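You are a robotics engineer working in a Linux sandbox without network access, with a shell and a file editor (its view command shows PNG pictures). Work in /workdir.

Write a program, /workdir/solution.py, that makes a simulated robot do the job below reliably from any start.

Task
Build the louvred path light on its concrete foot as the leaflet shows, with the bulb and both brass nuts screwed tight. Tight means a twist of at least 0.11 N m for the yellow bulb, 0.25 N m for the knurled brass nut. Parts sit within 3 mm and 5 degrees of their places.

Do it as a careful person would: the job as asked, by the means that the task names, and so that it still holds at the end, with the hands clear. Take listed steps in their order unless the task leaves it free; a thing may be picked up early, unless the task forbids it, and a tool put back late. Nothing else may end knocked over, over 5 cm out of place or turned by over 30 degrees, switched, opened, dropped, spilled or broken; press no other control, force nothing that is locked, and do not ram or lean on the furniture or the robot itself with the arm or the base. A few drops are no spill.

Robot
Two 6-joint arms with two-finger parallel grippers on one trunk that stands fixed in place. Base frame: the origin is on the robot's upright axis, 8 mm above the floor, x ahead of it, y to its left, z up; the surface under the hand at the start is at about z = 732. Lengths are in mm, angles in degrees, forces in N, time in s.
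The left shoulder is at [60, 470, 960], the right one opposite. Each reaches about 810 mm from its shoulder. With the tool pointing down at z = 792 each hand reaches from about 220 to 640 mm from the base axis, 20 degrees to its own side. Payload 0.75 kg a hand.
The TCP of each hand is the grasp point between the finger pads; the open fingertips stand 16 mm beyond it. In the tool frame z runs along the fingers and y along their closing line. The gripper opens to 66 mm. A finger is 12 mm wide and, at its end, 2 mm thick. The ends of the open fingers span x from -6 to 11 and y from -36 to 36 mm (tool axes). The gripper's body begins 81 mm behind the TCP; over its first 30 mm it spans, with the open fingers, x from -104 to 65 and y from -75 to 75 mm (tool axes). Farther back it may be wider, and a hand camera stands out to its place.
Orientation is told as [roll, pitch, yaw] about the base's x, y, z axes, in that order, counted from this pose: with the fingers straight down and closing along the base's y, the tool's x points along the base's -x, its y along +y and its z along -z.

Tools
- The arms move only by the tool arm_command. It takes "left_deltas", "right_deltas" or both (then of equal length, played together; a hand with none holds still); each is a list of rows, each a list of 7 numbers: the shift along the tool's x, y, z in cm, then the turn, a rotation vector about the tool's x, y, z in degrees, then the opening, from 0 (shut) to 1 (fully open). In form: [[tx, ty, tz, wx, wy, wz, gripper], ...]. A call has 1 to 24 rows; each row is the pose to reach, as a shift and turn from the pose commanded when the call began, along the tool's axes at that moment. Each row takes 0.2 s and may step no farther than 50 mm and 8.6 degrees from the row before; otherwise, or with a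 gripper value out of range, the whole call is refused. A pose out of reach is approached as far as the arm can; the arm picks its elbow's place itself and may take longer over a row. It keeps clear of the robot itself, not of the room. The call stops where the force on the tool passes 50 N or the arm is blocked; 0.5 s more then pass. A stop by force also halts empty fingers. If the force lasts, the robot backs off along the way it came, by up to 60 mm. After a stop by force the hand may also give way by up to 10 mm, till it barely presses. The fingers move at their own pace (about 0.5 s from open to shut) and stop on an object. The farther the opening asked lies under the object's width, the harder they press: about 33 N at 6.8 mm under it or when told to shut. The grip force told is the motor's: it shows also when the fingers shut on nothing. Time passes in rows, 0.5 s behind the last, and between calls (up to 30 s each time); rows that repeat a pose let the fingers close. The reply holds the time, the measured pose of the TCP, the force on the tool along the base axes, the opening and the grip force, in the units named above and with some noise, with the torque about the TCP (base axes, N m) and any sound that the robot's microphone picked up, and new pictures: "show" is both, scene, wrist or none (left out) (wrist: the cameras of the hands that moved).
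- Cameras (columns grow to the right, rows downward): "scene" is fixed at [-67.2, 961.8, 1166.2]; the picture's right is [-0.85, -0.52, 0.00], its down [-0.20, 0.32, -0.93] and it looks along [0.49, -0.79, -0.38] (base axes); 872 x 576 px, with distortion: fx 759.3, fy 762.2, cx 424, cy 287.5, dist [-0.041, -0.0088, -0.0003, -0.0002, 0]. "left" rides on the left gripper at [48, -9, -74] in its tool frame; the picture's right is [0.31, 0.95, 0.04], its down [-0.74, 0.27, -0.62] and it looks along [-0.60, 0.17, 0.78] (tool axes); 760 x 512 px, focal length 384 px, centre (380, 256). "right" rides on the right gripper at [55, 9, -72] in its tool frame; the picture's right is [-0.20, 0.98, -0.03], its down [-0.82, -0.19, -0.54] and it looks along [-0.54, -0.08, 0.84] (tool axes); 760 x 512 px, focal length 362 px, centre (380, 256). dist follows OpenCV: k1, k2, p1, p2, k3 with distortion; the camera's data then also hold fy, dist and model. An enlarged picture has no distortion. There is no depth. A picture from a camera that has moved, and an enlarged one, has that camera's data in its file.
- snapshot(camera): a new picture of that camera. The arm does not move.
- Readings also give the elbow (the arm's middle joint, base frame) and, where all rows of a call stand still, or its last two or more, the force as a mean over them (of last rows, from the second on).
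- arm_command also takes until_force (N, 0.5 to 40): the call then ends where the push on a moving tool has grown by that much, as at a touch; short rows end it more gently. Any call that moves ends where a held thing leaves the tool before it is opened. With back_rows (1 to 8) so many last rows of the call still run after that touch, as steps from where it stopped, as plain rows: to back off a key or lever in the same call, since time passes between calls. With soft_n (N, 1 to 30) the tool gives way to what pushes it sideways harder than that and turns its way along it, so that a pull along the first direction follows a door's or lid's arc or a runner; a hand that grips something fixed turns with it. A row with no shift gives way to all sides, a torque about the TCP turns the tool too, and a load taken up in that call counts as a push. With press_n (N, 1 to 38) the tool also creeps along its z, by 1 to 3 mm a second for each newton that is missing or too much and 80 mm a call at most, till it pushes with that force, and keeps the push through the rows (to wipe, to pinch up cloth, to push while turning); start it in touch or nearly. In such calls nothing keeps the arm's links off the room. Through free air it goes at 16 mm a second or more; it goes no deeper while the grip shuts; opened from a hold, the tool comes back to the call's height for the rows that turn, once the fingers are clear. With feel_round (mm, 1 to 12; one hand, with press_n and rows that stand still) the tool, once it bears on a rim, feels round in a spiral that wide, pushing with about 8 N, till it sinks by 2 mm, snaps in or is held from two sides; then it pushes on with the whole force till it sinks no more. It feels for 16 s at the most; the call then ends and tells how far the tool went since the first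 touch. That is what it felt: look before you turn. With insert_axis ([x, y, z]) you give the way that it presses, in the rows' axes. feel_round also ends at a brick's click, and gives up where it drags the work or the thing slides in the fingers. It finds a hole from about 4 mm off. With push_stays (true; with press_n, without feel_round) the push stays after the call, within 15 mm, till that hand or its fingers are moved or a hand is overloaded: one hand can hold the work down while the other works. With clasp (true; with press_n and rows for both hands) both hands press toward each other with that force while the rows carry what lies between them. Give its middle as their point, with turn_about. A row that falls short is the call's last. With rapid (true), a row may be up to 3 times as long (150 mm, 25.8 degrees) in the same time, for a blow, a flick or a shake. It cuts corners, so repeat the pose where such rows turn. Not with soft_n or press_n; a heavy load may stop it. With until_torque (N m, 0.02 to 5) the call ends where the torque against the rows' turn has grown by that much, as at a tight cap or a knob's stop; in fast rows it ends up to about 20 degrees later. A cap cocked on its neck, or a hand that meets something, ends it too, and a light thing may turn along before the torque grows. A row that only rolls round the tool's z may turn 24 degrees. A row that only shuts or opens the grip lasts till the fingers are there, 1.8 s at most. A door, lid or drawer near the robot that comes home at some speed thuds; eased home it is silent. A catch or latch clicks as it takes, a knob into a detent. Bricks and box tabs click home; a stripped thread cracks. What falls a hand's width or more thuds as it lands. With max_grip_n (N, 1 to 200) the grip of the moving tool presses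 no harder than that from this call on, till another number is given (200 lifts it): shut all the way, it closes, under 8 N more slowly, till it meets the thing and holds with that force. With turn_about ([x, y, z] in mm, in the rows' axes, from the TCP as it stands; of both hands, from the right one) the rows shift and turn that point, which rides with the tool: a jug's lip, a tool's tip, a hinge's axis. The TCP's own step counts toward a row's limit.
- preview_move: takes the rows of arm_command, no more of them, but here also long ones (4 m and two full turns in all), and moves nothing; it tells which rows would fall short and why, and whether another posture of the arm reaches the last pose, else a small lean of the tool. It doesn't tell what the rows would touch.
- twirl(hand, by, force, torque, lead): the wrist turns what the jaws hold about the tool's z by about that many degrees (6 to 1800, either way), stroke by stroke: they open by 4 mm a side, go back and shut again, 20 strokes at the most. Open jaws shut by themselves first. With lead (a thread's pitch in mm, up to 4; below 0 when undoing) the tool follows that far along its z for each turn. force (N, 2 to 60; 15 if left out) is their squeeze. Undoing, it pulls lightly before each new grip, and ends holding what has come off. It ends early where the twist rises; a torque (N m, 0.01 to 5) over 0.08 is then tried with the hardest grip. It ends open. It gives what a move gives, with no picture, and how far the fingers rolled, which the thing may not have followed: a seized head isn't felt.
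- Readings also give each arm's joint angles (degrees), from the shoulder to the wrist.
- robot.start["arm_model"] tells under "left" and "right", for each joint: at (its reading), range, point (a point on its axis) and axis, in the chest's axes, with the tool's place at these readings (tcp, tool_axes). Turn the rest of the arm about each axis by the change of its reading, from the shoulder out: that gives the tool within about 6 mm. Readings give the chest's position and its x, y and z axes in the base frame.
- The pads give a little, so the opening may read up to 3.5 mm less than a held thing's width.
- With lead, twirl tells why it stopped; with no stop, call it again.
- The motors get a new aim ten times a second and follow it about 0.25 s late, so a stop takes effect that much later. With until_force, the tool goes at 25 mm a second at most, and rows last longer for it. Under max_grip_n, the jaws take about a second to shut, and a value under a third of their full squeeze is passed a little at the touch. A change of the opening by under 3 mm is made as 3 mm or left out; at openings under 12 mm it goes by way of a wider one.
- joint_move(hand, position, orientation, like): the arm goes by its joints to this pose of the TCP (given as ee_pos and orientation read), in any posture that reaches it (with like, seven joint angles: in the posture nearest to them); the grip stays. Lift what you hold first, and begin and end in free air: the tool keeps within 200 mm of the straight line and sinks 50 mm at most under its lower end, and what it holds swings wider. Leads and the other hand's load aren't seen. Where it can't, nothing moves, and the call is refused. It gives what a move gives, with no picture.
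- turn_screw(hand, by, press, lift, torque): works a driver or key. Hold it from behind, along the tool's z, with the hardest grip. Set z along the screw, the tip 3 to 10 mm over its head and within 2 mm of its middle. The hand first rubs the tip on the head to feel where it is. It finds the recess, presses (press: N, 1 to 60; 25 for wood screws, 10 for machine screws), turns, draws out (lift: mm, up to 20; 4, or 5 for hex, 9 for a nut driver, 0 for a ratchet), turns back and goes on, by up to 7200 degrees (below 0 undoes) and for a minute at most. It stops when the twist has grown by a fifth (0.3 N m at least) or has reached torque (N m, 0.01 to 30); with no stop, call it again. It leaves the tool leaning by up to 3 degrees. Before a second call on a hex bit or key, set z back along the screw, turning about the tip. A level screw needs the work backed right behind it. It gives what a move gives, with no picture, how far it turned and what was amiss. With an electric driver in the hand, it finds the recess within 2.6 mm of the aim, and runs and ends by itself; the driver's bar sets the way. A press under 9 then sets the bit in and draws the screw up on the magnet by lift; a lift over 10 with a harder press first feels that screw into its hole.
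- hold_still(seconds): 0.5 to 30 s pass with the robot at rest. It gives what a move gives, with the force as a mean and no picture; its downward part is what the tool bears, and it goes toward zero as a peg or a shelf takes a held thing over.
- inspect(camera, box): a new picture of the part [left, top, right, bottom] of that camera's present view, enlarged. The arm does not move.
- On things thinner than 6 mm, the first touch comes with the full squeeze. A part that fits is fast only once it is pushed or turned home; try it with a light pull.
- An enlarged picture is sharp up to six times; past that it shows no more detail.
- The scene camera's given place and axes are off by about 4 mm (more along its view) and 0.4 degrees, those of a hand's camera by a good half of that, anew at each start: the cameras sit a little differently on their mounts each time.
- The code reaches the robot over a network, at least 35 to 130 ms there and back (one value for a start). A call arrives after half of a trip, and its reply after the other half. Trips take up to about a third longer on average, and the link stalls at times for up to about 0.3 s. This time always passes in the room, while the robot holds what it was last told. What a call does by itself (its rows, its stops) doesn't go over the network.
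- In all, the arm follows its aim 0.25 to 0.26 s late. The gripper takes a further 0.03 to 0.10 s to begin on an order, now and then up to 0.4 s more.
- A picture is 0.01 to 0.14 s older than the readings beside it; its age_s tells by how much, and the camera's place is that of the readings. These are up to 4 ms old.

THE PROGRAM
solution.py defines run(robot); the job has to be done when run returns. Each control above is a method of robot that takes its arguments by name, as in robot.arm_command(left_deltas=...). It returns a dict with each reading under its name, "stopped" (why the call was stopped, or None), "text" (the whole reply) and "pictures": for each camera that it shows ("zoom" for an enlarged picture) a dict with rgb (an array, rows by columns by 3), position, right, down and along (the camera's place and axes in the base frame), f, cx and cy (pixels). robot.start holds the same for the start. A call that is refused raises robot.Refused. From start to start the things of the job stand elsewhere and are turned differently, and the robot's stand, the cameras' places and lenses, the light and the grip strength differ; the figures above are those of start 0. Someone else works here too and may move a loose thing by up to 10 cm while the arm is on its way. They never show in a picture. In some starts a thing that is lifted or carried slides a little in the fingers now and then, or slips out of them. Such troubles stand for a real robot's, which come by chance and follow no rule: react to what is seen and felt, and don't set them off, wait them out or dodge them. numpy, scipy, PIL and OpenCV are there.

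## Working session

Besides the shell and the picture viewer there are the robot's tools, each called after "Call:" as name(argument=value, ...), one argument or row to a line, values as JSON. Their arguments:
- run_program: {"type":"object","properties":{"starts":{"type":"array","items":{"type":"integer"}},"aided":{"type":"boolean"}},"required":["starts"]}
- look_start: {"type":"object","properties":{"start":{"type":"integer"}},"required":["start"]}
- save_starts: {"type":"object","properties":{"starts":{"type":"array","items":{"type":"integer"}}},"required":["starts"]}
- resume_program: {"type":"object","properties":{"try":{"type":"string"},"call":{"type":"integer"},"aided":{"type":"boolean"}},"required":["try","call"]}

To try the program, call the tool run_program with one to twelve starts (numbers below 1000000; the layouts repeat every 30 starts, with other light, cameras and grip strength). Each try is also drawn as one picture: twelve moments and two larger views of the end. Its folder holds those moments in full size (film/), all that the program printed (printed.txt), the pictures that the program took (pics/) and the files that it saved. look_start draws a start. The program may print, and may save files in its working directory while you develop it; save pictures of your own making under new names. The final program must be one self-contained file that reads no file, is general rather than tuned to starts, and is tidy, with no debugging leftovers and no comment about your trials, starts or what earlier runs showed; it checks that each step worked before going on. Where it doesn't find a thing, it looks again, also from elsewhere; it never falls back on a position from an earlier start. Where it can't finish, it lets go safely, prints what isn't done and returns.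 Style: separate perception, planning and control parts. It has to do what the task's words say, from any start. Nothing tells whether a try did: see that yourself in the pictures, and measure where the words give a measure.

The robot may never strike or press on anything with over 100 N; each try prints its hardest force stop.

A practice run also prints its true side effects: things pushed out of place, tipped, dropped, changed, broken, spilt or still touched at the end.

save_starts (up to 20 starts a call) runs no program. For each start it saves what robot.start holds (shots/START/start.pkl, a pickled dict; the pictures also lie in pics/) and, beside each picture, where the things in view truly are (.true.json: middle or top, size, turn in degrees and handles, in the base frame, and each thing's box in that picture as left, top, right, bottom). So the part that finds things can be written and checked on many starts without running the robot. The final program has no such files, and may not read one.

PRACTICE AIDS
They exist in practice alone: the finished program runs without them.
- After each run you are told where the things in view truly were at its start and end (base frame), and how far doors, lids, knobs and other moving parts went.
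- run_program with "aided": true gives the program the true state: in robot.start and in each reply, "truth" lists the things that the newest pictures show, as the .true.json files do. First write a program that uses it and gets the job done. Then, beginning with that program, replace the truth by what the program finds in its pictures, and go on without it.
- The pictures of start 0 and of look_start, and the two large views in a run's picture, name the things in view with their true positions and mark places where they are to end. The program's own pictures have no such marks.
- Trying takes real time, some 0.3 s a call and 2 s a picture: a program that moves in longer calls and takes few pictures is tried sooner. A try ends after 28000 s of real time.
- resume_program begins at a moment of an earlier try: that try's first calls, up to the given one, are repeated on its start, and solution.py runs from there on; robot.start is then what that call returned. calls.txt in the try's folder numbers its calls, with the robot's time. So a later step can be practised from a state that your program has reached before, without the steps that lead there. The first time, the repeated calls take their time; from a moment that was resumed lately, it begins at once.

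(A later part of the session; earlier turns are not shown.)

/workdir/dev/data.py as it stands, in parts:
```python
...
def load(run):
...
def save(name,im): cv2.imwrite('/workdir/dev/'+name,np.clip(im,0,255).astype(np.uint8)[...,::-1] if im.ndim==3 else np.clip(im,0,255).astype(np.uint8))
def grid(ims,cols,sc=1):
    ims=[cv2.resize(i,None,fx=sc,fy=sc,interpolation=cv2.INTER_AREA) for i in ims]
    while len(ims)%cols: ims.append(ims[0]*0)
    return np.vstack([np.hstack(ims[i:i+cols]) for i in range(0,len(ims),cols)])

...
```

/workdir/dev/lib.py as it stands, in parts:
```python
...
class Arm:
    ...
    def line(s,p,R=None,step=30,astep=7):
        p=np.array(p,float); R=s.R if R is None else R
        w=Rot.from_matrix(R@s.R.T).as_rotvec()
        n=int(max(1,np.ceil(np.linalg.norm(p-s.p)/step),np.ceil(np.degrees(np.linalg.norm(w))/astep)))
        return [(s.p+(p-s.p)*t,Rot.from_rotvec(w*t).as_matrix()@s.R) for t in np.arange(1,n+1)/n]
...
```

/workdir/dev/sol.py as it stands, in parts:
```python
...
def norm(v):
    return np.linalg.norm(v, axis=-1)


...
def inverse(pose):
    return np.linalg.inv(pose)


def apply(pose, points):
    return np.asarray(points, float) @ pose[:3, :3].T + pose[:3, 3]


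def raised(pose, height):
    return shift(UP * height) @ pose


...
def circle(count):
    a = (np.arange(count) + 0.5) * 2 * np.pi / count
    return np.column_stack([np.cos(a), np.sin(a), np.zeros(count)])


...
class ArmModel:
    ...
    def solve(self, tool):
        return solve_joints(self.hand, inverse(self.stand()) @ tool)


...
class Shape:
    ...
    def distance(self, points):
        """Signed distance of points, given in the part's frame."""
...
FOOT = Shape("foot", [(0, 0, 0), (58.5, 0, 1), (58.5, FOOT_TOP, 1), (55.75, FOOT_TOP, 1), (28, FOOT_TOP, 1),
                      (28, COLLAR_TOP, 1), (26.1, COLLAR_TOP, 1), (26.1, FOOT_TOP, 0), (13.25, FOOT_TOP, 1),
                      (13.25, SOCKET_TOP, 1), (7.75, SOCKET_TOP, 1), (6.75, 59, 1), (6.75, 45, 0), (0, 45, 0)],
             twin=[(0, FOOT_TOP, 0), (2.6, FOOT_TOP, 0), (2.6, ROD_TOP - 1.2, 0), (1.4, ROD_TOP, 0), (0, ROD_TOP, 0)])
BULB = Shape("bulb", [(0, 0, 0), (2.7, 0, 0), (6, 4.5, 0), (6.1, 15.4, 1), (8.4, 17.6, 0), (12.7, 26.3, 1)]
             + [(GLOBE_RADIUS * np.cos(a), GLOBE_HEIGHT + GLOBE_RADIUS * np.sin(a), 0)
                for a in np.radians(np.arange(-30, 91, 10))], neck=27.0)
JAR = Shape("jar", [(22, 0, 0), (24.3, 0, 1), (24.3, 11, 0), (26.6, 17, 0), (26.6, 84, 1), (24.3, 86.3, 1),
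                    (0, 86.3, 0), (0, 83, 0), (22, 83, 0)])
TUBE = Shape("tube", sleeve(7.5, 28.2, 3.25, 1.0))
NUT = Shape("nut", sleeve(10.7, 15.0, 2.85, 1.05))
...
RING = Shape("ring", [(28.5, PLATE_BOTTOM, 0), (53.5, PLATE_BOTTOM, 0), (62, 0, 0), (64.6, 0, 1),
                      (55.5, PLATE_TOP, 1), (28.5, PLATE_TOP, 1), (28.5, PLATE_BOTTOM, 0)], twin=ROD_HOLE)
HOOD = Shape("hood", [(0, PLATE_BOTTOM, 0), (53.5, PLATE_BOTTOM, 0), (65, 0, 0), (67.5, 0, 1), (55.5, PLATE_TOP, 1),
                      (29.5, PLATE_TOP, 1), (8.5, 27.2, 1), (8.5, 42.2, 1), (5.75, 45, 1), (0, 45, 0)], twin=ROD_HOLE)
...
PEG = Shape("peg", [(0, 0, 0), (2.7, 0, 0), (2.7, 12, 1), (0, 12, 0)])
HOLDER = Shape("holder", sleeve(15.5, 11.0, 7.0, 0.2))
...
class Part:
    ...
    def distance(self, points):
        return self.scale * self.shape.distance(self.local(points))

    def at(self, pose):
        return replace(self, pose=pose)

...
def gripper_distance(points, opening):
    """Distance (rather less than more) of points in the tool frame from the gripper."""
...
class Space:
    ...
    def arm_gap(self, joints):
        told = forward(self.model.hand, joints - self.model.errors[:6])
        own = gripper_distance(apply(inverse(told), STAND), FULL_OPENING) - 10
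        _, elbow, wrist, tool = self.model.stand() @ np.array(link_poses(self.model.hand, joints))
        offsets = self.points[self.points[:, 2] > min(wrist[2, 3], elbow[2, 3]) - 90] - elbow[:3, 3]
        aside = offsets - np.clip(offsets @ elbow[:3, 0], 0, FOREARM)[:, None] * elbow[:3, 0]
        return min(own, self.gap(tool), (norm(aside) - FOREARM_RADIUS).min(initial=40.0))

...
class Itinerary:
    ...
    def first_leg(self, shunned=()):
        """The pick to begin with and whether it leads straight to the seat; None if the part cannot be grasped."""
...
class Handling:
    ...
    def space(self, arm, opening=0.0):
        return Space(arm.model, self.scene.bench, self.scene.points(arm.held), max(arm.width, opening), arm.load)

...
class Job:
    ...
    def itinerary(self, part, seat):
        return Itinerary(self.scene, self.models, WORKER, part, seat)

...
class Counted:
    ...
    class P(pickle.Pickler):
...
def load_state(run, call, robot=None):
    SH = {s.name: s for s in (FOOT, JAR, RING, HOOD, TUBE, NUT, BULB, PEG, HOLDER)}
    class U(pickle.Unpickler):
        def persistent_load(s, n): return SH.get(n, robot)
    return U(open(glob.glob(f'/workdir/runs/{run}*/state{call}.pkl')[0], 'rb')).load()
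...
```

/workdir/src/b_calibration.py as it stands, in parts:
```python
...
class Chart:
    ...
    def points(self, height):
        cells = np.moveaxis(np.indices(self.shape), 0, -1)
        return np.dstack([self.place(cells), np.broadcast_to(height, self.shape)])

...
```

View /workdir/runs/051_start13/film.png

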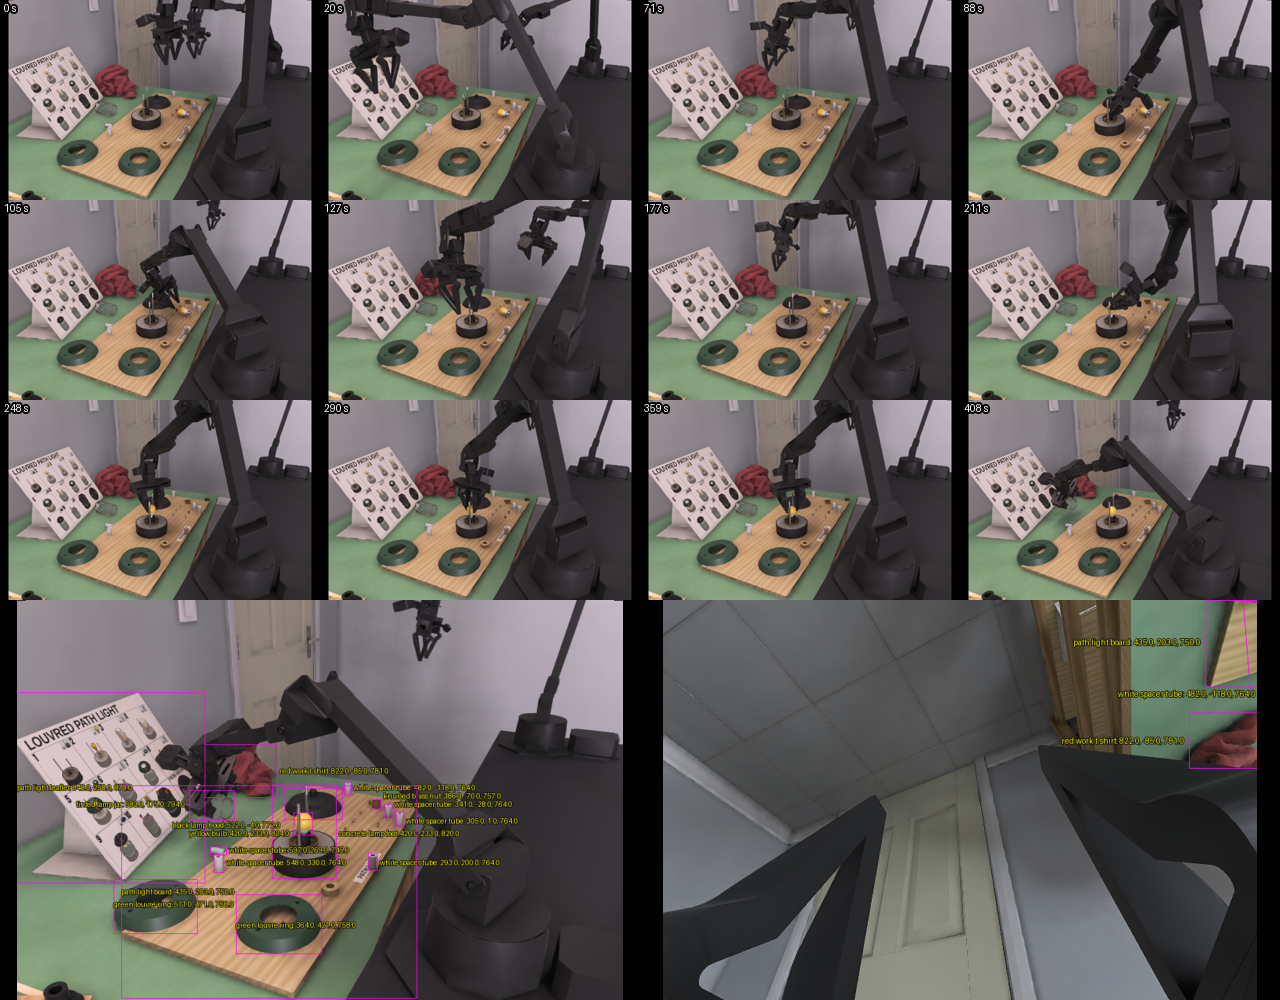

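```bash
cd /workdir/dev && cat > t2.py <<'E'
from data import *
sol.say=lambda *a:0
job=load_state('051_start13',304); sc=job.scene; jar=next(p for p in sc.parts if p.shape is JAR); seat=job.to_do[0]
cost,pick,direct=job.itinerary(jar,seat).first_leg()
arm=job.arms[pick.hand]; arm.held=jar; arm.load=jar.at(inverse(pick.tool)@jar.pose); arm.grip=pick.grip; arm.width=54
sp=job.hands.space(arm)
for h in (0,15,30,45,60,80):
    T=raised(pick.tool,h); P=sp.points[norm(sp.points-T[:3,3])<300]; near=apply(inverse(T),P)
    d=np.array([gripper_distance(n[None],54) for n in near[::1]]); dl=arm.load.distance(near)
    print(h, sp.arm_gap(arm.model.solve(T)), d.min(), P[d.argmin()], dl.min(), P[dl.argmin()])
ims=[]
for run in sorted(glob.glob('/workdir/runs/051*')+glob.glob('/workdir/runs/042*'))[1:]:
    b=load_state(os.path.basename(run)+'/',18).scene.bench if 0 else pickle.Unpickler
    class U(pickle.Unpickler):
        def persistent_load(s,n): return {x.name:x for x in (FOOT,JAR,RING,HOOD,TUBE,NUT,BULB,PEG,HOLDER)}.get(n)
    b=U(open(run+'/state18.pkl','rb')).load().scene.bench
    im=np.zeros((240,400,3),np.uint8); P=b.points; P=P[np.abs((P-b.leaflet[:3,3])@b.leaflet[:3,2])>6]
    for p in P: cv2.circle(im,(int((950-p[1])/4),int((1100-p[0])/4)),1 if p[2]>b.top+25 else 0,(255,int(np.clip(255-(p[2]-b.top),0,255)),0) if p[2]>b.top+25 else (90,90,90),-1)
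    cv2.line(im,*[(int((950-p[1])/4),int((1100-p[0])/4)) for p in apply(b.leaflet,[[0,-215,0],[0,215,0]])],(0,100,255))
    cv2.putText(im,run[-7:],(3,235),0,.5,(0,255,255)); im[:,0]=im[0]=128; ims.append(im)
save('m.png',grid(ims,3))
E
python3 t2.py
```

```text
0 1.024967772610258 20.374984002002424 [662.18 173.53 783.79] 1.024967772610258 [664.39 184.35 785.35]
15 11.018403555560273 20.652541131949963 [664.39 184.35 785.35] 11.018403555560273 [664.39 184.35 785.35]
30 6.918532465119241 12.003537295033016 [664.39 184.35 785.35] 6.918532465119241 [664.39 184.35 785.35]
45 0.7687258294576935 8.608387189818085 [664.39 184.35 785.35] 0.7687258294576935 [662.18 173.53 783.79]
60 15.601272272608053 20.817679456721134 [664.39 184.35 785.35] 15.601272272607783 [664.39 184.35 785.35]
80 30.0 37.09673581259172 [664.39 184.35 785.35] 35.15233703064402 [664.39 184.35 785.35]
```

View /workdir/dev/m.png

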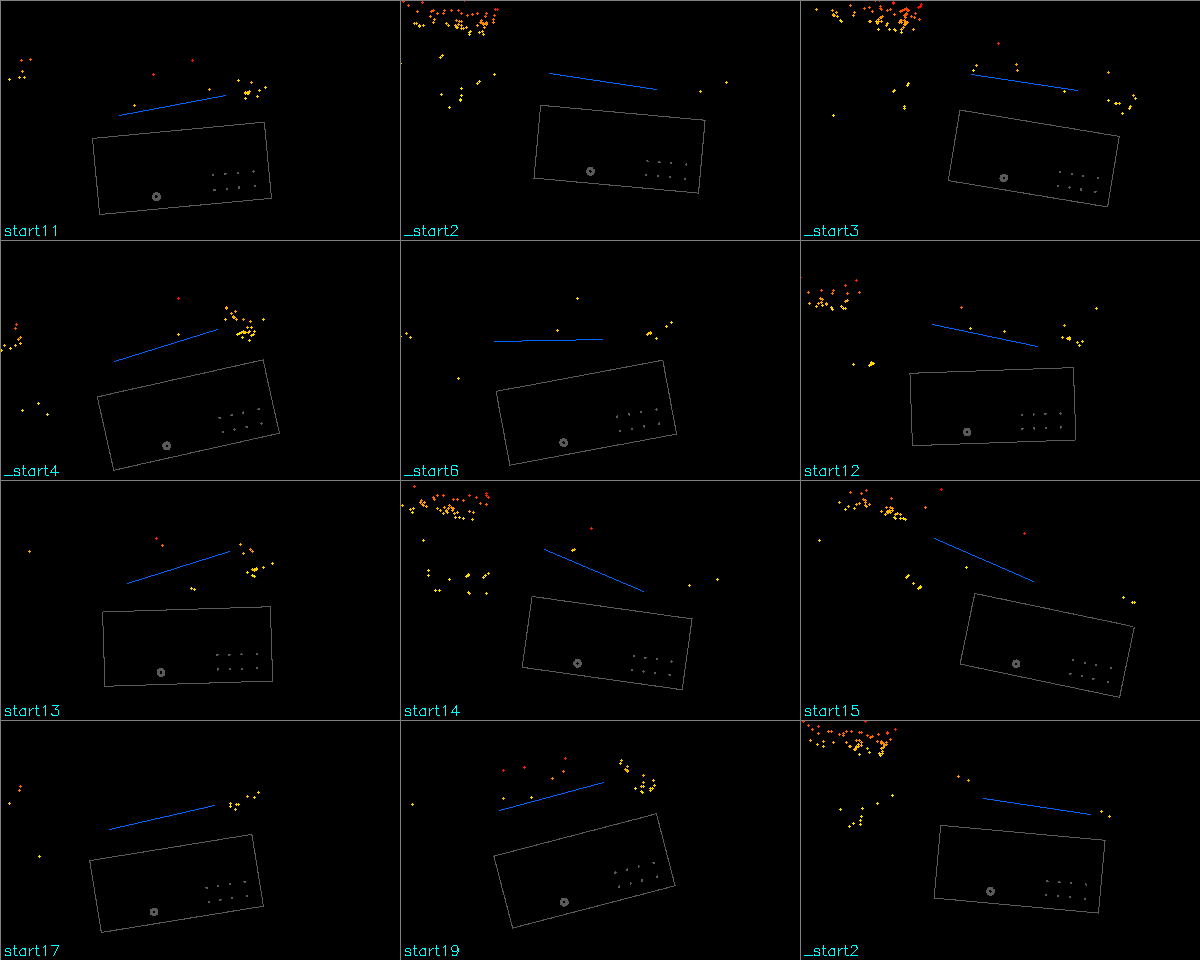

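```bash
cd /workdir && ls && wc -l src/* && cat src/i_job.py
```

```text
dev
pics
runs
shots
solution.py
src
start0
   240 src/a_geometry.py
   217 src/a_shapes.py
   316 src/b_calibration.py
   162 src/c_outline.py
   344 src/d_finding.py
   153 src/e_paths.py
   310 src/f_grasps.py
   150 src/g_control.py
   389 src/h_handling.py
   213 src/i_job.py
  2494 total
# =====================================================================================
# The job
# =====================================================================================

WORKER = "left"   # the hand that mounts; the other one hands things on by way of the board
PATIENCE = 9      # setbacks that one step of the leaflet may take

# Postures from which the hands' cameras see the whole bench from many sides, with every joint varied.
SURVEY = {
    "left": [(-22, -20, 121, 27, 68, 103), (0, 7, 105, 31, 52, 59), (16, -9, 126, -24, 19, 31),
             (8, -5, 116, -15, 93, -8), (2, -25, 121, 10, 86, -10), (-1, 23, 86, 46, 88, -27),
             (3, 3, 109, -25, 48, -45), (-5, 31, 54, -14, 116, -101), (-6, -18, 125, -25, 54, -113),
             (27, -23, 127, -28, 65, -90), (-2, 5, 97, 15, 54, -134), (30, 13, 95, 27, 59, -95),
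             (52, 28, 66, 9, 106, 49), (64, -5, 114, -24, 51, 125), (43, 37, 46, -16, 88, 116),
             (36, 26, 69, -15, 71, 49)],
    "right": [(44, 29, 58, 0, 68, 130), (52, 8, 102, 24, 50, 26), (43, 7, 107, -10, 21, 14),
              (68, 37, 51, -14, 108, -19), (21, 37, 61, 48, 90, -16), (41, 38, 48, 6, 69, -74),
              (48, 35, 52, -12, 74, -103), (37, 9, 102, -31, 52, -100), (50, -24, 135, -24, 56, -2),
              (24, -7, 122, 33, 51, -56), (7, -22, 131, 23, 57, -76), (8, -24, 126, 11, 75, -82),
              (11, 11, 94, 22, 54, -141), (1, 38, 48, 14, 115, -119), (9, 27, 68, 4, 105, 139),
              (20, 0, 100, 0, 70, 30)],
}


def survey_postures(count):
    """Pairs of postures for the survey with this number; each one looks from a little elsewhere."""
    return np.array([SURVEY[hand] for hand in HANDS]).swapaxes(0, 1) + np.sin(2 * count) * np.array([3, 0, 0, 0, 0, 18])


def survey(robot, arms, postures):
    """Takes both arms through their postures, from the first one on; returns their views."""
    views = []
    for goals in postures:
        moves = list(zip(arms.values(), goals))
        count = max(len(joint_path(arm.hand, arm.aimed_joints, goal, 55, 18)) for arm, goal in moves)
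        rows = {arm.hand + "_deltas": arm.rows(joint_path(arm.hand, arm.aimed_joints, goal, 55, 18, count) + [goal] * 2)
                for arm, goal in moves}
        reply = ask(robot, "arm_command", **rows, rapid=True, show="wrist")
        for arm, goal in moves:
            arm.take(reply)
            views.append(View(reply["pictures"][arm.hand], arm.model, arm.width))
            DBG.setdefault('log', []).append(dict(h=arm.hand, r={k: v for k, v in reply.items() if k not in ('pictures', 'text')}, pic=reply['pictures'][arm.hand]))  #D
            if fault_of(reply):
                arm.jump(arm.readings)
    dump_survey()  #D
    return views


def first_look(robot, arms, postures):
    """Calibrates the arms, and finds the bench and the parts."""
    for arm, posture in zip(arms.values(), postures[0]):
        arm.jump(posture)
    views = survey(robot, arms, postures)
    height, room = calibrate({hand: arm.model for hand, arm in arms.items()}, views)
    for arm in arms.values():
        arm.aim = arm.readings
    scene = Scene(Bench(views, height, room, 1.025), [])
    for shape in (HOOD, RING, FOOT):
        add_parts(views, scene, fits_on_bench(views, scene, shape, growth=0.03))
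    scene = Scene(Bench(views, height, room, float(np.median([part.scale for part in scene.parts] or 1.025))), [])
    take_stock(views, scene)
    return scene


class Job:
    """Follows the leaflet, checks each step, and starts a step afresh from what it sees when that goes wrong."""

    def __init__(self, robot):
        self.robot, self.arms = robot, {hand: Arm(robot, hand) for hand in HANDS}
        self.worker = self.arms[WORKER]
        self.models = {hand: arm.model for hand, arm in self.arms.items()}
        self.scene = self.hands = None
        self.to_do = leaflet_seats()
        self.foot_ready, self.stale, self.wants_rest = False, True, False
        self.surveys = 0
        self.tried = []  # the picks of this step so far

    def build(self):
        while self.to_do:
            seat, setbacks = self.to_do[0], 0
            self.tried = []
            while seat in self.to_do:
                if not self.tried and not self.stale and DBG.get('marked') != seat: DBG['marked'] = seat; mark(self)  #D
                try:
                    self.advance(seat)
                except Exception as trouble:
                    say('TROUBLE', trouble if isinstance(trouble, Trouble) else __import__('traceback').format_exc())  #D
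                    self.stale |= isinstance(trouble, Lost) or not isinstance(trouble, Trouble)
                    setbacks += 1
                    if setbacks > PATIENCE or len(self.tried) > 2 * PATIENCE:
                        raise

    def advance(self, seat):
        """Does the next thing that this seat calls for."""
        carrier = next((arm for arm in self.arms.values() if arm.held), None)
        if carrier:
            self.deliver(carrier, seat)
        elif self.stale:
            self.look_round(seat)
        elif not self.foot_ready:
            self.prepare_foot()
        elif placed := [part for part, where in self.scene.mounted.items() if where == seat]:
            self.finish(placed[0], seat)
        else:
            self.take_one([part for part in self.scene.loose() if part.shape is seat.shape], seat)

    def look_round(self, seat):
        postures = survey_postures(self.surveys)
        self.surveys += 1
        if self.scene is None:
            self.scene = first_look(self.robot, self.arms, postures)
            self.hands = Handling(self.arms, self.scene)
        else:
            for arm in self.arms.values():
                self.hands.park(arm)
            for arm, posture in zip(self.arms.values(), postures[0]):
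                self.hands.move(arm, posture, FULL_OPENING)
            take_stock(survey(self.robot, self.arms, postures), self.scene, seat)
        self.stale = self.foot_ready = False

    def prepare_foot(self):
        """Slides a foot that stands tilted or far off to where the hand can turn things on it."""
        scene = self.scene
        if scene.missing(FOOT):
            raise Lost("the foot is not to be seen")
        scene.station, in_the_way = (scene.foot.pose, []) if scene.mounted else plan_station(scene, WORKER)
        say('station', (scene.station - scene.foot.pose)[:3, 3], [part.shape.name for part in in_the_way])  #D
        if in_the_way:
            self.take_one(in_the_way, None)
        elif norm((scene.station - scene.foot.pose)[:3, 3]) > 1:
            self.hands.slide_foot(self.worker, scene.station)
        else:
            self.hands.locate_lamp(self.worker)
            self.foot_ready = True

    def itinerary(self, part, seat):
        return Itinerary(self.scene, self.models, WORKER, part, seat)

    def take_one(self, parts, seat):
        """Picks up the handiest of these parts or, if all are hemmed in, one of their neighbours."""
        if not parts:
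            raise Lost(f"no {seat.shape.name} is to be seen")
        options = []
        for part in sorted(parts, key=lambda part: norm(part.centre - self.scene.foot.centre)):
            options.append((*self.itinerary(part, seat).first_leg(self.tried), part))
            if np.isfinite(options[-1][0]):
                break
        cost, pick, direct, part = options[-1]
        for neighbour in self.scene.loose() if pick is None else ():
            if neighbour not in parts and min(neighbour.distance(other.skin).min() for other in parts) < 45:
                options.append((*self.itinerary(neighbour, None).first_leg(self.tried), neighbour))
                cost, pick, direct, part = min(options, key=lambda option: option[0])
        say('take', part.shape.name, part.centre, cost, pick and pick.hand, direct)  #D
        if pick is None:
            raise Lost(f"the {part.shape.name} cannot be grasped")
        self.tried.append(pick)
        self.wants_rest = not direct
        self.hands.pick(part, pick)

    def deliver(self, arm, seat):
        """Brings the held part to its seat or, if it is to be grasped anew, to a resting place."""
        part = arm.held
        self.hands.check_grip(arm)
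        itinerary = self.itinerary(part, seat if part.shape is seat.shape and self.foot_ready else None)
        grasps = [(arm.grip, inverse(arm.load.pose))]
        mount = None if self.wants_rest else itinerary.straight(None, itinerary.at_seat(grasps))[2]
        if mount:
            self.wants_rest = not self.hands.mount(arm, seat, mount)
            if self.wants_rest:
                self.foot_ready = False
                raise Trouble(f"the {part.shape.name} did not go onto its seat")
        else:
            self.hands.put(arm, itinerary.by_rest(arm.hand, None, grasps)[2] or self.tried[-1])

    def finish(self, part, seat):
        """Tightens a part that screws, and checks that it sits where it should."""
        if seat.shape in THREADS:
            mark(self, 'screw')  #D
            self.hands.check_seat(self.worker, part, seat, self.scene.foot.local(part.pose[:3, 3])[2])
            self.foot_ready = False
            Screwing(self.hands, self.worker, part).run()
        for _ in range(2):
            if not self.foot_ready:
                self.prepare_foot()
            if self.hands.check_seat(self.worker, part, seat, seat.height):
                self.to_do.remove(seat)
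                return
            self.foot_ready = False
        if seat.shape not in THREADS:
            del self.scene.mounted[part]  # so it is taken off and put on anew
        raise Trouble(f"the {part.shape.name} does not sit right")

    def withdraw(self):
        """Sets down what is still held and takes the hands clear."""
        self.wants_rest = True
        for arm in sorted(self.arms.values(), key=lambda arm: not arm.held) if self.scene else ():
            try:
                if arm.held:
                    self.deliver(arm, self.to_do[0])
                self.hands.park(arm)
            except Exception as trouble:
                print(f"The {arm.hand} hand stays where it is: {trouble}.")


def run(robot):
    robot = Counted(robot); Job = resumed if RESUME else globals()['Job']  #D
    job = Job(robot)
    try:
        job.build()
        print("The path light is built; the bulb and both nuts are tight.")
    except Exception as trouble:
        print(f"Stopped because {trouble}. Not done: {', '.join(seat.shape.name for seat in job.to_do)}.")
    job.withdraw()
```

```bash
cd /workdir && cat src/h_handling.py
```

```text
PARKED = np.array([0.0, -10.0, 100.0, 0.0, 80.0, 0.0])
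RESTING = (6, 6, 0.7, 1.5, 1.5, 8)     # how far a resting part may be from where it is thought (shifts, turns)
ON_SEAT = (0.8, 0.8, 4, 3, 3, 1)
ON_THREAD = (4, 4, 1, 0.5, 0.5, 1)
UPRIGHT = (3, 3, 1.5, 0.5, 0.5, 1)
IN_FINGERS = (3, 0.5, 3, 1.5, 5, 3)   # the same for a held part, in the tool's axes


class Lost(Trouble):
    """A part is not where it was thought to be."""


class Handling:
    """Takes parts up and sets them down, looking before each touch."""

    def __init__(self, arms, scene):
        self.arms, self.scene = arms, scene

    def space(self, arm, opening=0.0):
        return Space(arm.model, self.scene.bench, self.scene.points(arm.held), max(arm.width, opening), arm.load)

    def move(self, arm, joints, opening=None):
        """Travels above the top of all loose parts, as any of them may have been moved."""
        if not all(each.sure for each in self.arms.values()):
            for each in self.arms.values():  # a stop of one arm halts both
                each.jump(each.readings)
        tops = [part.skin[:, 2].max() for part in self.scene.loose() if part is not arm.held]
        level = max(*tops, self.scene.bench.top + (25 if arm.held else 90), 0) + 20
        corners = self.space(arm, opening or 0).route(arm.aimed_joints, joints, level)
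        if corners is None:
            raise Trouble("there is no free way")
        arm.opening = opening or arm.opening
        arm.travel(corners)

    def park(self, arm):
        if np.abs(arm.aimed_joints - PARKED).max() > 3:
            self.move(arm, PARKED)

    def go(self, arm, tool, opening=None):
        self.park(next(other for other in self.arms.values() if other is not arm))
        self.move(arm, arm.model.solve(tool), opening)

    def looks(self, arm, part):
        """Yields ever more views of a part: from where the hand is, then also from one side, then from two."""
        if self.can_see(arm, part, arm.joints, arm.width):
            yield [arm.picture(part.centre, part.size + 12)]
        yield from itertools.islice(itertools.accumulate([view] for view in self.views_of(arm, part)), 2)

    def look_at(self, arm, part):
        """Brings a resting part's pose up to date; returns the motion from the old pose to the new."""
        for views in itertools.islice(self.looks(arm, part), 2):
            seen, backing = track(part, views, self.scene.screens(part), RESTING)
            say('  look', part.shape.name, seen.centre - part.centre, angle_between(seen.axis, part.axis), backing, snap(views[0], [seen]))  #D
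            if backing > CONVINCING[part.shape]:
                motion, part.pose = seen.pose @ inverse(part.pose), seen.pose
                return motion
        raise Lost(f"the {part.shape.name} is not where it was")

    def look_at_load(self, arm, margin=12.0):
        """Brings the held part's pose in the fingers up to date; returns the view."""
        self.check_grip(arm)
        view = arm.picture(apply(arm.tool, arm.load.centre), arm.load.size + margin)
        arm.held.pose = view.tool @ arm.load.pose
        seen, backing = track(arm.held, [view], self.scene.screens(arm.held), IN_FINGERS, view.tool[:3, :3])
        now = seen.at(inverse(view.tool) @ seen.pose)
        say('  load', seen.shape.name, now.centre - arm.load.centre, rotation_vector(now.pose @ inverse(arm.load.pose)), backing, snap(view, [seen, self.scene.foot]))  #D
        if backing > CONVINCING[seen.shape]:
            arm.load = now
        return view

    @staticmethod
    def close_in(arm, goal, way):
        """Goes to the goal from the direction of the way, in ever shorter steps; returns the miss."""
        for distance, attempts in ((26, 1), (16, 3), (9, 2), (4, 1), (0, 3)):
            for _ in range(attempts):
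                miss = arm.step(shift(unit(way) * distance) @ goal)
                if norm(miss) < 1.8:
                    break
        say('  closed in', miss @ goal[:3, :3])  #D
        return miss

    def grasp(self, part, hold):
        """Closes the fingers on a part."""
        arm = self.arms[hold.hand]
        self.go(arm, hold.before, hold.opening)
        tool = self.look_at(arm, part) @ hold.tool
        if norm((tool - hold.tool)[:3, 3]) > 5 or norm(rotation_vector(tool @ inverse(hold.tool))) > 8:
            raise Trouble(f"the {part.shape.name} has moved")
        if norm(self.close_in(arm, tool, -tool[:3, 2])) > 4:
            self.let_go(arm, hold.opening, hold.before)
            raise Trouble(f"the fingers did not get round the {part.shape.name}")
        arm.set_opening(FULL_OPENING if hold.grip.spreads else 0)
        say('  grasped', state(arm))  #D
        if abs(arm.width - part.scale * hold.grip.width) > 4:
            self.let_go(arm, hold.opening, hold.before)
            raise Lost(f"the fingers missed the {part.shape.name}")
        return arm, tool

    def pick(self, part, hold):
        arm, tool = self.grasp(part, hold)
        arm.held, arm.load, arm.grip = part, part.at(inverse(tool) @ part.pose), hold.grip
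        arm.step(raised(tool, 8), gain=0)
        miss = arm.step(raised(tool, LIFT), gain=0)
        say('  lifted', miss)  #D
        if miss[2] > 12:
            arm.step(tool, gain=0)
            self.let_go(arm, hold.opening, hold.before)
            raise Lost(f"the {part.shape.name} is held fast")
        self.look_at_load(arm)

    def check_grip(self, arm):
        """Opens a hand whose load has slipped out."""
        if abs(arm.width - arm.load.scale * arm.grip.width) > max(6, 0.2 * arm.grip.width):
            name, arm.held, arm.load = arm.load.shape.name, None, None
            raise Lost(f"the {name} slipped out")

    @staticmethod
    def let_go(arm, opening, retreat):
        arm.set_opening(opening, max_grip_n=FULL_GRIP)
        arm.held = arm.load = None
        start = arm.tool
        for distance in (4, 12):
            arm.step(blend(start, retreat, distance / norm((retreat - start)[:3, 3])), gain=0.3)
        arm.step(retreat)

    def put(self, arm, hold):
        """Sets the held part down on the bench."""
        part = arm.held
        self.go(arm, hold.before)
        arm.load = part.at(inverse(hold.tool) @ hold.pose)
        self.look_at_load(arm)
        tool = hold.pose @ inverse(arm.load.pose)
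        self.close_in(arm, tool, UP)
        arm.step(raised(tool, -3), gain=0)
        part.pose = hold.pose
        self.let_go(arm, hold.opening, raised(tool, LIFT))
        self.look_at(arm, part)

    def slide_foot(self, arm, station):
        """Draws the foot over the board by its socket, bearing some of its weight."""
        foot, hold = self.scene.foot, plan_slide(self.scene, arm.model, station)
        if hold is None:
            raise Lost("the foot cannot be grasped")
        _, tool = self.grasp(foot, hold)
        grasp, start = inverse(foot.pose) @ tool, foot.pose
        length = norm((station - start)[:3, 3])
        for gone in np.linspace(0, length, int(length / 10) + 2):
            level = blend(start, station, min(gone / min(length, 25), 1))
            level[:2, 3] = blend(start, station, gone / length)[:2, 3]
            arm.bias[2] = 10
            arm.step(level @ grasp)
        arm.bias = np.zeros(6)
        arm.step(arm.tool, gain=0)
        foot.pose = shift(np.r_[(arm.tool - station @ grasp)[:2, 3], 0]) @ station
        self.let_go(arm, hold.opening, arm.tool @ shift(-APPROACH * UP))
        self.look_at(arm, foot)

    def sight_rod(self, arm, seat, hover):
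        """The foot as placed by the end of one rod, seen past the load from two sides."""
        foot, space = self.scene.foot, self.space(arm)
        end = Part(ROD_END, seat.pose(foot, ROD_TOP - ROD_END.height), foot.scale)
        around, posts = end.point(ROD_END.height - 2) + 6 * sphere(30), []
        for tool in shift(np.vstack([17 * circle(12), 28 * circle(12)]) - 8 * UP) @ hover:
            if space.way_gap([tool]) > 5:
                view, load = arm.foresee(arm.model.solve(tool), arm.width), arm.load.at(tool @ arm.load.pose)
                if view.shows(view.project(around)).all() and not load.hides(around, view.eye).any():
                    posts.append(tool)
        if len(posts) < 2:
            return foot
        views = []
        for tool in min(itertools.combinations(posts, 2), key=lambda pair: abs(norm((pair[0] - pair[1])[:3, 3]) - 36)):
            arm.step(tool, gain=0)
            views.append(arm.picture(end.centre, 22))
            views[-1].leave_out(apply(views[-1].tool, arm.load.skin))
        arm.step(raised(hover, -4), gain=0)
        seen, backing = track(end, views, self.scene.screens(foot, [arm.held]), UPRIGHT)
        say('  rod', len(posts), seen.point(14) - end.point(14), backing, *[snap(v, [seen]) for v in views])  #D
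        if backing < CONVINCING[ROD_END]:
            return None
        return foot.at(shift(seen.point(ROD_END.height) - end.point(ROD_END.height)) @ foot.pose)

    def sight_foot(self, view):
        """The foot, if the view shows that it has not been moved."""
        foot, others = self.scene.lamp()
        seen = best_shift([foot], [view], 10, 1.0, others)
        say('  lamp', seen.centre - foot.centre, agreement(seen, [view], others), len(visible_contour(foot, view, others)[0]))  #D
        return foot if norm(seen.centre - foot.centre) < 3.5 and agreement(seen, [view], others) > 0.2 else None

    def mount(self, arm, seat, hold):
        """Brings the held part over its guide, lowers it and lets go; if it catches, lifts it again and gives False."""
        part = arm.held
        self.go(arm, hold.before)
        arm.load = planned = part.at(inverse(hold.tool) @ hold.pose)
        view = self.look_at_load(arm, 60)
        if norm(arm.load.skin - planned.skin).max() > 4:
            raise Trouble(f"the {part.shape.name} slid in the fingers")
        if seat.side:
            foot = self.sight_rod(arm, seat, hold.before)
        else:  # a louvre or the hood hides the foot
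            foot = self.scene.foot if part.shape.has_twins else self.sight_foot(view)
        if foot is None:
            return False
        top, end = self.scene.foot.local(np.array([hold.before @ arm.load.pose, hold.pose])[:, :3, 3])[:, 2]

        def lower(height, gain=0.55):
            miss = arm.step(seat.pose(foot, height) @ inverse(arm.load.pose), gain, arm.load.pose[:3, 3])
            say('   at', round(height, 1), miss, arm.reply[arm.hand + '_contact_force'][2])  #D
            return height - miss @ foot.axis / foot.scale

        for height in [*np.arange(top - 8, seat.entry + 16, -15), seat.entry + 13, seat.entry + 8]:
            lower(height)
        self.look_at_load(arm)
        for height in [seat.entry + 4, seat.entry + 1, *np.arange(seat.entry - 2, end + 1, -3)[:3],
                       *np.arange(seat.entry - 18, end + 4, -14), end - 1]:
            reached = lower(height, np.array([0.45, 0.45, 0.25]))
            if reached > height + 6:
                break
        say('  reached', reached, end)  #D
        if reached > end + 4:
            arm.step(raised(arm.tool, 5), gain=0)
            arm.step(hold.before)
            return False
        self.scene.mounted[part] = seat
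        part.pose = seat.pose(foot, reached if part.shape in THREADS else seat.height)
        self.let_go(arm, hold.opening, shift((hold.before - hold.tool)[:3, 3]) @ arm.tool)
        return True

    def check_seat(self, arm, part, seat, height):
        """Whether a mounted part is seen at that height of its seat; one that is off its guide counts as loose."""
        wanted, on_guide = part.at(seat.pose(self.scene.foot, height)), False
        for views in self.looks(arm, wanted):
            seen, backing = track(wanted, views, self.scene.screens(part), ON_SEAT)
            offset, tilt = seen.centre - wanted.centre, angle_between(seen.axis, wanted.axis)
            say('  seat', part.shape.name, offset, tilt, backing, snap(views[-1], [seen]))  #D
            if backing > CONVINCING[part.shape] and norm(offset[:2]) < 4.5:
                part.pose, on_guide = seen.pose, True
                if norm(offset) < 2.8 and tilt < 4.5:
                    return True
        if not on_guide:
            del self.scene.mounted[part]
            raise Lost(f"the {part.shape.name} is not on its seat")
        return False

    def views_of(self, arm, part):
        """Yields close views of a part from one side after another."""
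        self.park(next(other for other in self.arms.values() if other is not arm))
        slants, bearings = lattice([42, 20, 58], [-60, 60, 0, -120, 120, 180]).T
        directions = (turn("z", heading(SHOULDER[arm.hand] - part.centre) + bearings) @ turn("y", slants))[:, :3, 2]
        for joints in self.space(arm, FULL_OPENING).viewpoints(part.centre, 160 + part.size, directions):
            if joints is not None and self.can_see(arm, part, joints, FULL_OPENING):
                self.move(arm, joints, FULL_OPENING)
                yield arm.picture(part.centre, part.size + 12)

    def can_see(self, arm, part, joints, opening):
        screens = [] if part.shape is FOOT else self.scene.screens(part)
        return visible_share(part, arm.foresee(joints, opening), screens) > 0.45

    def locate_lamp(self, arm):
        if not find_lamp(list(itertools.islice(self.views_of(arm, self.scene.foot), 2)), self.scene, 35):
            raise Lost("the foot is not where it was")


class Screwing:
    """Runs a part down its thread stroke by stroke and tightens it.

    The hand bears down towards the middle of the foot's base, so that the foot does not turn along.
    """

    WRIST_FRICTION = 0.05  # N m
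    SNUG = 0.07            # N m
    BEARINGS = (30, 45, 20, 35, 60, 25, 30, 40, 15)  # N of push for each N m of twist

    def __init__(self, hands, arm, part):
        self.hands, self.scene, self.arm, self.part = hands, hands.scene, arm, part
        self.grip, self.thread = GRIPS[part.shape][0], THREADS[part.shape]
        self.opening = self.grip.opening(part.scale, 3)
        self.stroke = plan_stroke(Space(arm.model, self.scene.bench, self.scene.points(part), self.opening),
                                  part.at(self.scene.mounted[part].pose(self.scene.foot)))
        if len(self.stroke) < 5:
            raise Trouble(f"there is no room to turn the {part.shape.name}")
        self.sweep = STROKE_STEP * (len(self.stroke) - 1)
        self.start, self.width = arm.model.solve(self.pose(0)), 0.0  # the joints and opening when the stroke began

    def pose(self, step):
        return make_pose(self.scene.foot.pose[:3, :3], self.part.pose[:3, 3]) @ self.stroke[step]

    def run(self):
        self.hands.go(self.arm, raised(self.pose(-1), APPROACH), self.opening)
        self.hands.close_in(self.arm, self.pose(-1), UP)
        try:
            self.turn_home()
        finally:
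            self.ease_off()
            self.hands.let_go(self.arm, self.opening, raised(self.arm.tool, LIFT))
            self.arm.sure = False  # over many calls the commanded pose drifts from its record

    def turn_home(self):
        """Where the pads or the foot slip before the twist has a good reserve, it bears down harder or less hard."""
        attempts, reached, best = 0, 0.0, 0.0
        for _ in range(int(500 * self.thread.turns / self.sweep) + len(self.BEARINGS)):
            self.regrip()
            if reached > self.SNUG:
                reached = self.tighten(self.BEARINGS[attempts])
            while reached <= self.SNUG and self.run_down():
                reached = self.tighten(self.BEARINGS[attempts])
            best = max(best, reached)
            if best > self.thread.tight + max(0.08 - 0.01 * attempts, 0.02):
                return
            attempts += reached > self.SNUG
            if attempts == len(self.BEARINGS):
                break
            self.ease_off()
        raise Trouble(f"the {self.part.shape.name} does not come tight")

    def ease_off(self):
        self.arm.push(np.zeros(3))
        self.arm.set_opening(self.arm.opening)

    def regrip(self):
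        """Opens, turns back, centres the fingers on the part as seen from both ends of the stroke, and shuts them."""
        arm, part = self.arm, self.part
        arm.set_opening(self.opening, max_grip_n=FULL_GRIP)
        views = [arm.picture(part.centre, part.size + 15)]
        turned_back = np.r_[arm.aimed_joints[:5], self.start[5]]
        arm.follow(joint_path(arm.hand, arm.aimed_joints, turned_back, swing=22), rapid=True)
        views.append(arm.picture(part.centre, part.size + 15))
        seen, backing = track(part, views, self.scene.screens(part), ON_THREAD)
        say('   see', seen.centre - part.centre, backing, self.scene.foot.local(seen.pose[:3, 3])[2], *[snap(v, [seen]) for v in views if backing < .55])  #D
        if backing < CONVINCING[part.shape] + 0.08:
            raise Trouble(f"the {part.shape.name} is not between the fingers")
        self.scene.move_lamp(shift((seen.centre - part.centre) * [1, 1, 0]))
        part.pose = shift(seen.centre - part.centre) @ part.pose
        for _ in range(5):
            miss = arm.step(self.pose(0), np.array([0.55, 0.55, 0.25])) @ self.pose(0)[:3, :3]
            if (np.abs(miss) < [0.6, 1.2, 2.0]).all():
                break
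        self.start = arm.aimed_joints
        arm.push(np.zeros(3))
        arm.set_opening(0, max_grip_n=self.thread.safe_grip)
        self.width = arm.width
        say('   grip', _, miss, apply(inverse(arm.tool), part.centre), arm.width, truth(arm))  #D
        if abs(arm.width - part.scale * self.grip.width) > 4:
            raise Trouble(f"the fingers missed the {part.shape.name}")

    @property
    def stroke_left(self):
        return self.sweep - abs(self.arm.aimed_joints[5] - self.start[5])

    def can_turn(self):
        """Whether some of the stroke is left and the pads are still well on the part."""
        across, along, down = apply(inverse(self.arm.tool), self.pose(0)[:3, 3]) * [1, 1, -1]
        on_part = abs(across) < 3 and abs(along) < 5 and down < 4.5 and self.arm.width > self.width - 1.6
        return on_part and self.stroke_left > 1

    @property
    def twist(self):
        return self.arm.twisting - self.WRIST_FRICTION

    def turn(self, angle):
        """Turns on; returns the twist that the part then bears."""
        self.arm.roll(min(angle, self.stroke_left))
        if DBG.get('turns'): say('     t', self.arm.aim[5], self.arm.readings[5], self.arm.twisting, self.arm.width, (self.arm.tool - self.pose(0))[:3, 3], self.arm.reply['left_wrist_torque'], self.arm.reply['left_contact_force'], truth(self.arm) if angle < 5 or self.arm.twisting > .1 else '')  #D
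        return self.twist

    def run_down(self):
        """Turns till the twist rises, which gives True, or till a new grip is needed."""
        self.arm.push(-3 * UP)
        self.arm.set_opening(0, max_grip_n=self.thread.safe_grip)
        while self.can_turn():
            if self.turn(16) > self.SNUG:
                say('   snug', self.arm.twisting, (self.arm.tool - self.pose(0))[:3, 3], truth(self.arm))  #D
                return True
        say('   stroke', self.stroke_left, self.arm.twisting, (self.arm.tool - self.pose(0))[:3, 3], self.arm.width, self.arm.reply[self.arm.hand + '_contact_force'], truth(self.arm))  #D
        return False

    def tighten(self, bearing):
        """Turns on by small steps till well past tight, or till the twist grows no more; returns the twist reached."""
        tight, twists, means = self.thread.tight, [0.0, 0.0, self.twist], [0.0]
        self.arm.set_opening(0, max_grip_n=FULL_GRIP)
        while self.can_turn() and len(means) - np.argmax(means) < 20:
            push = max(bearing * min(twists[-1] + 0.04, 0.3), 3)
            self.arm.push(push * unit(self.scene.foot.point(-80) - self.part.centre))
            twists.append(self.turn(1.5 if twists[-1] > tight / 2 else 2.5))
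            means.append(sum(twists[-3:]) / 3)
            if twists[-1] > tight + 0.18 or means[-1] > tight + 0.12:
                say('  tight', bearing, *twists[-12:], (self.arm.tool - self.pose(0))[:3, 3], truth(self.arm))  #D
                return max(twists[-1], means[-1])
        say('  tight?', bearing, max(means), len(twists), *twists[max(np.argmax(means) - 3, 0):][:10], (self.arm.tool - self.pose(0))[:3, 3], truth(self.arm))  #D
        return max(means)
```

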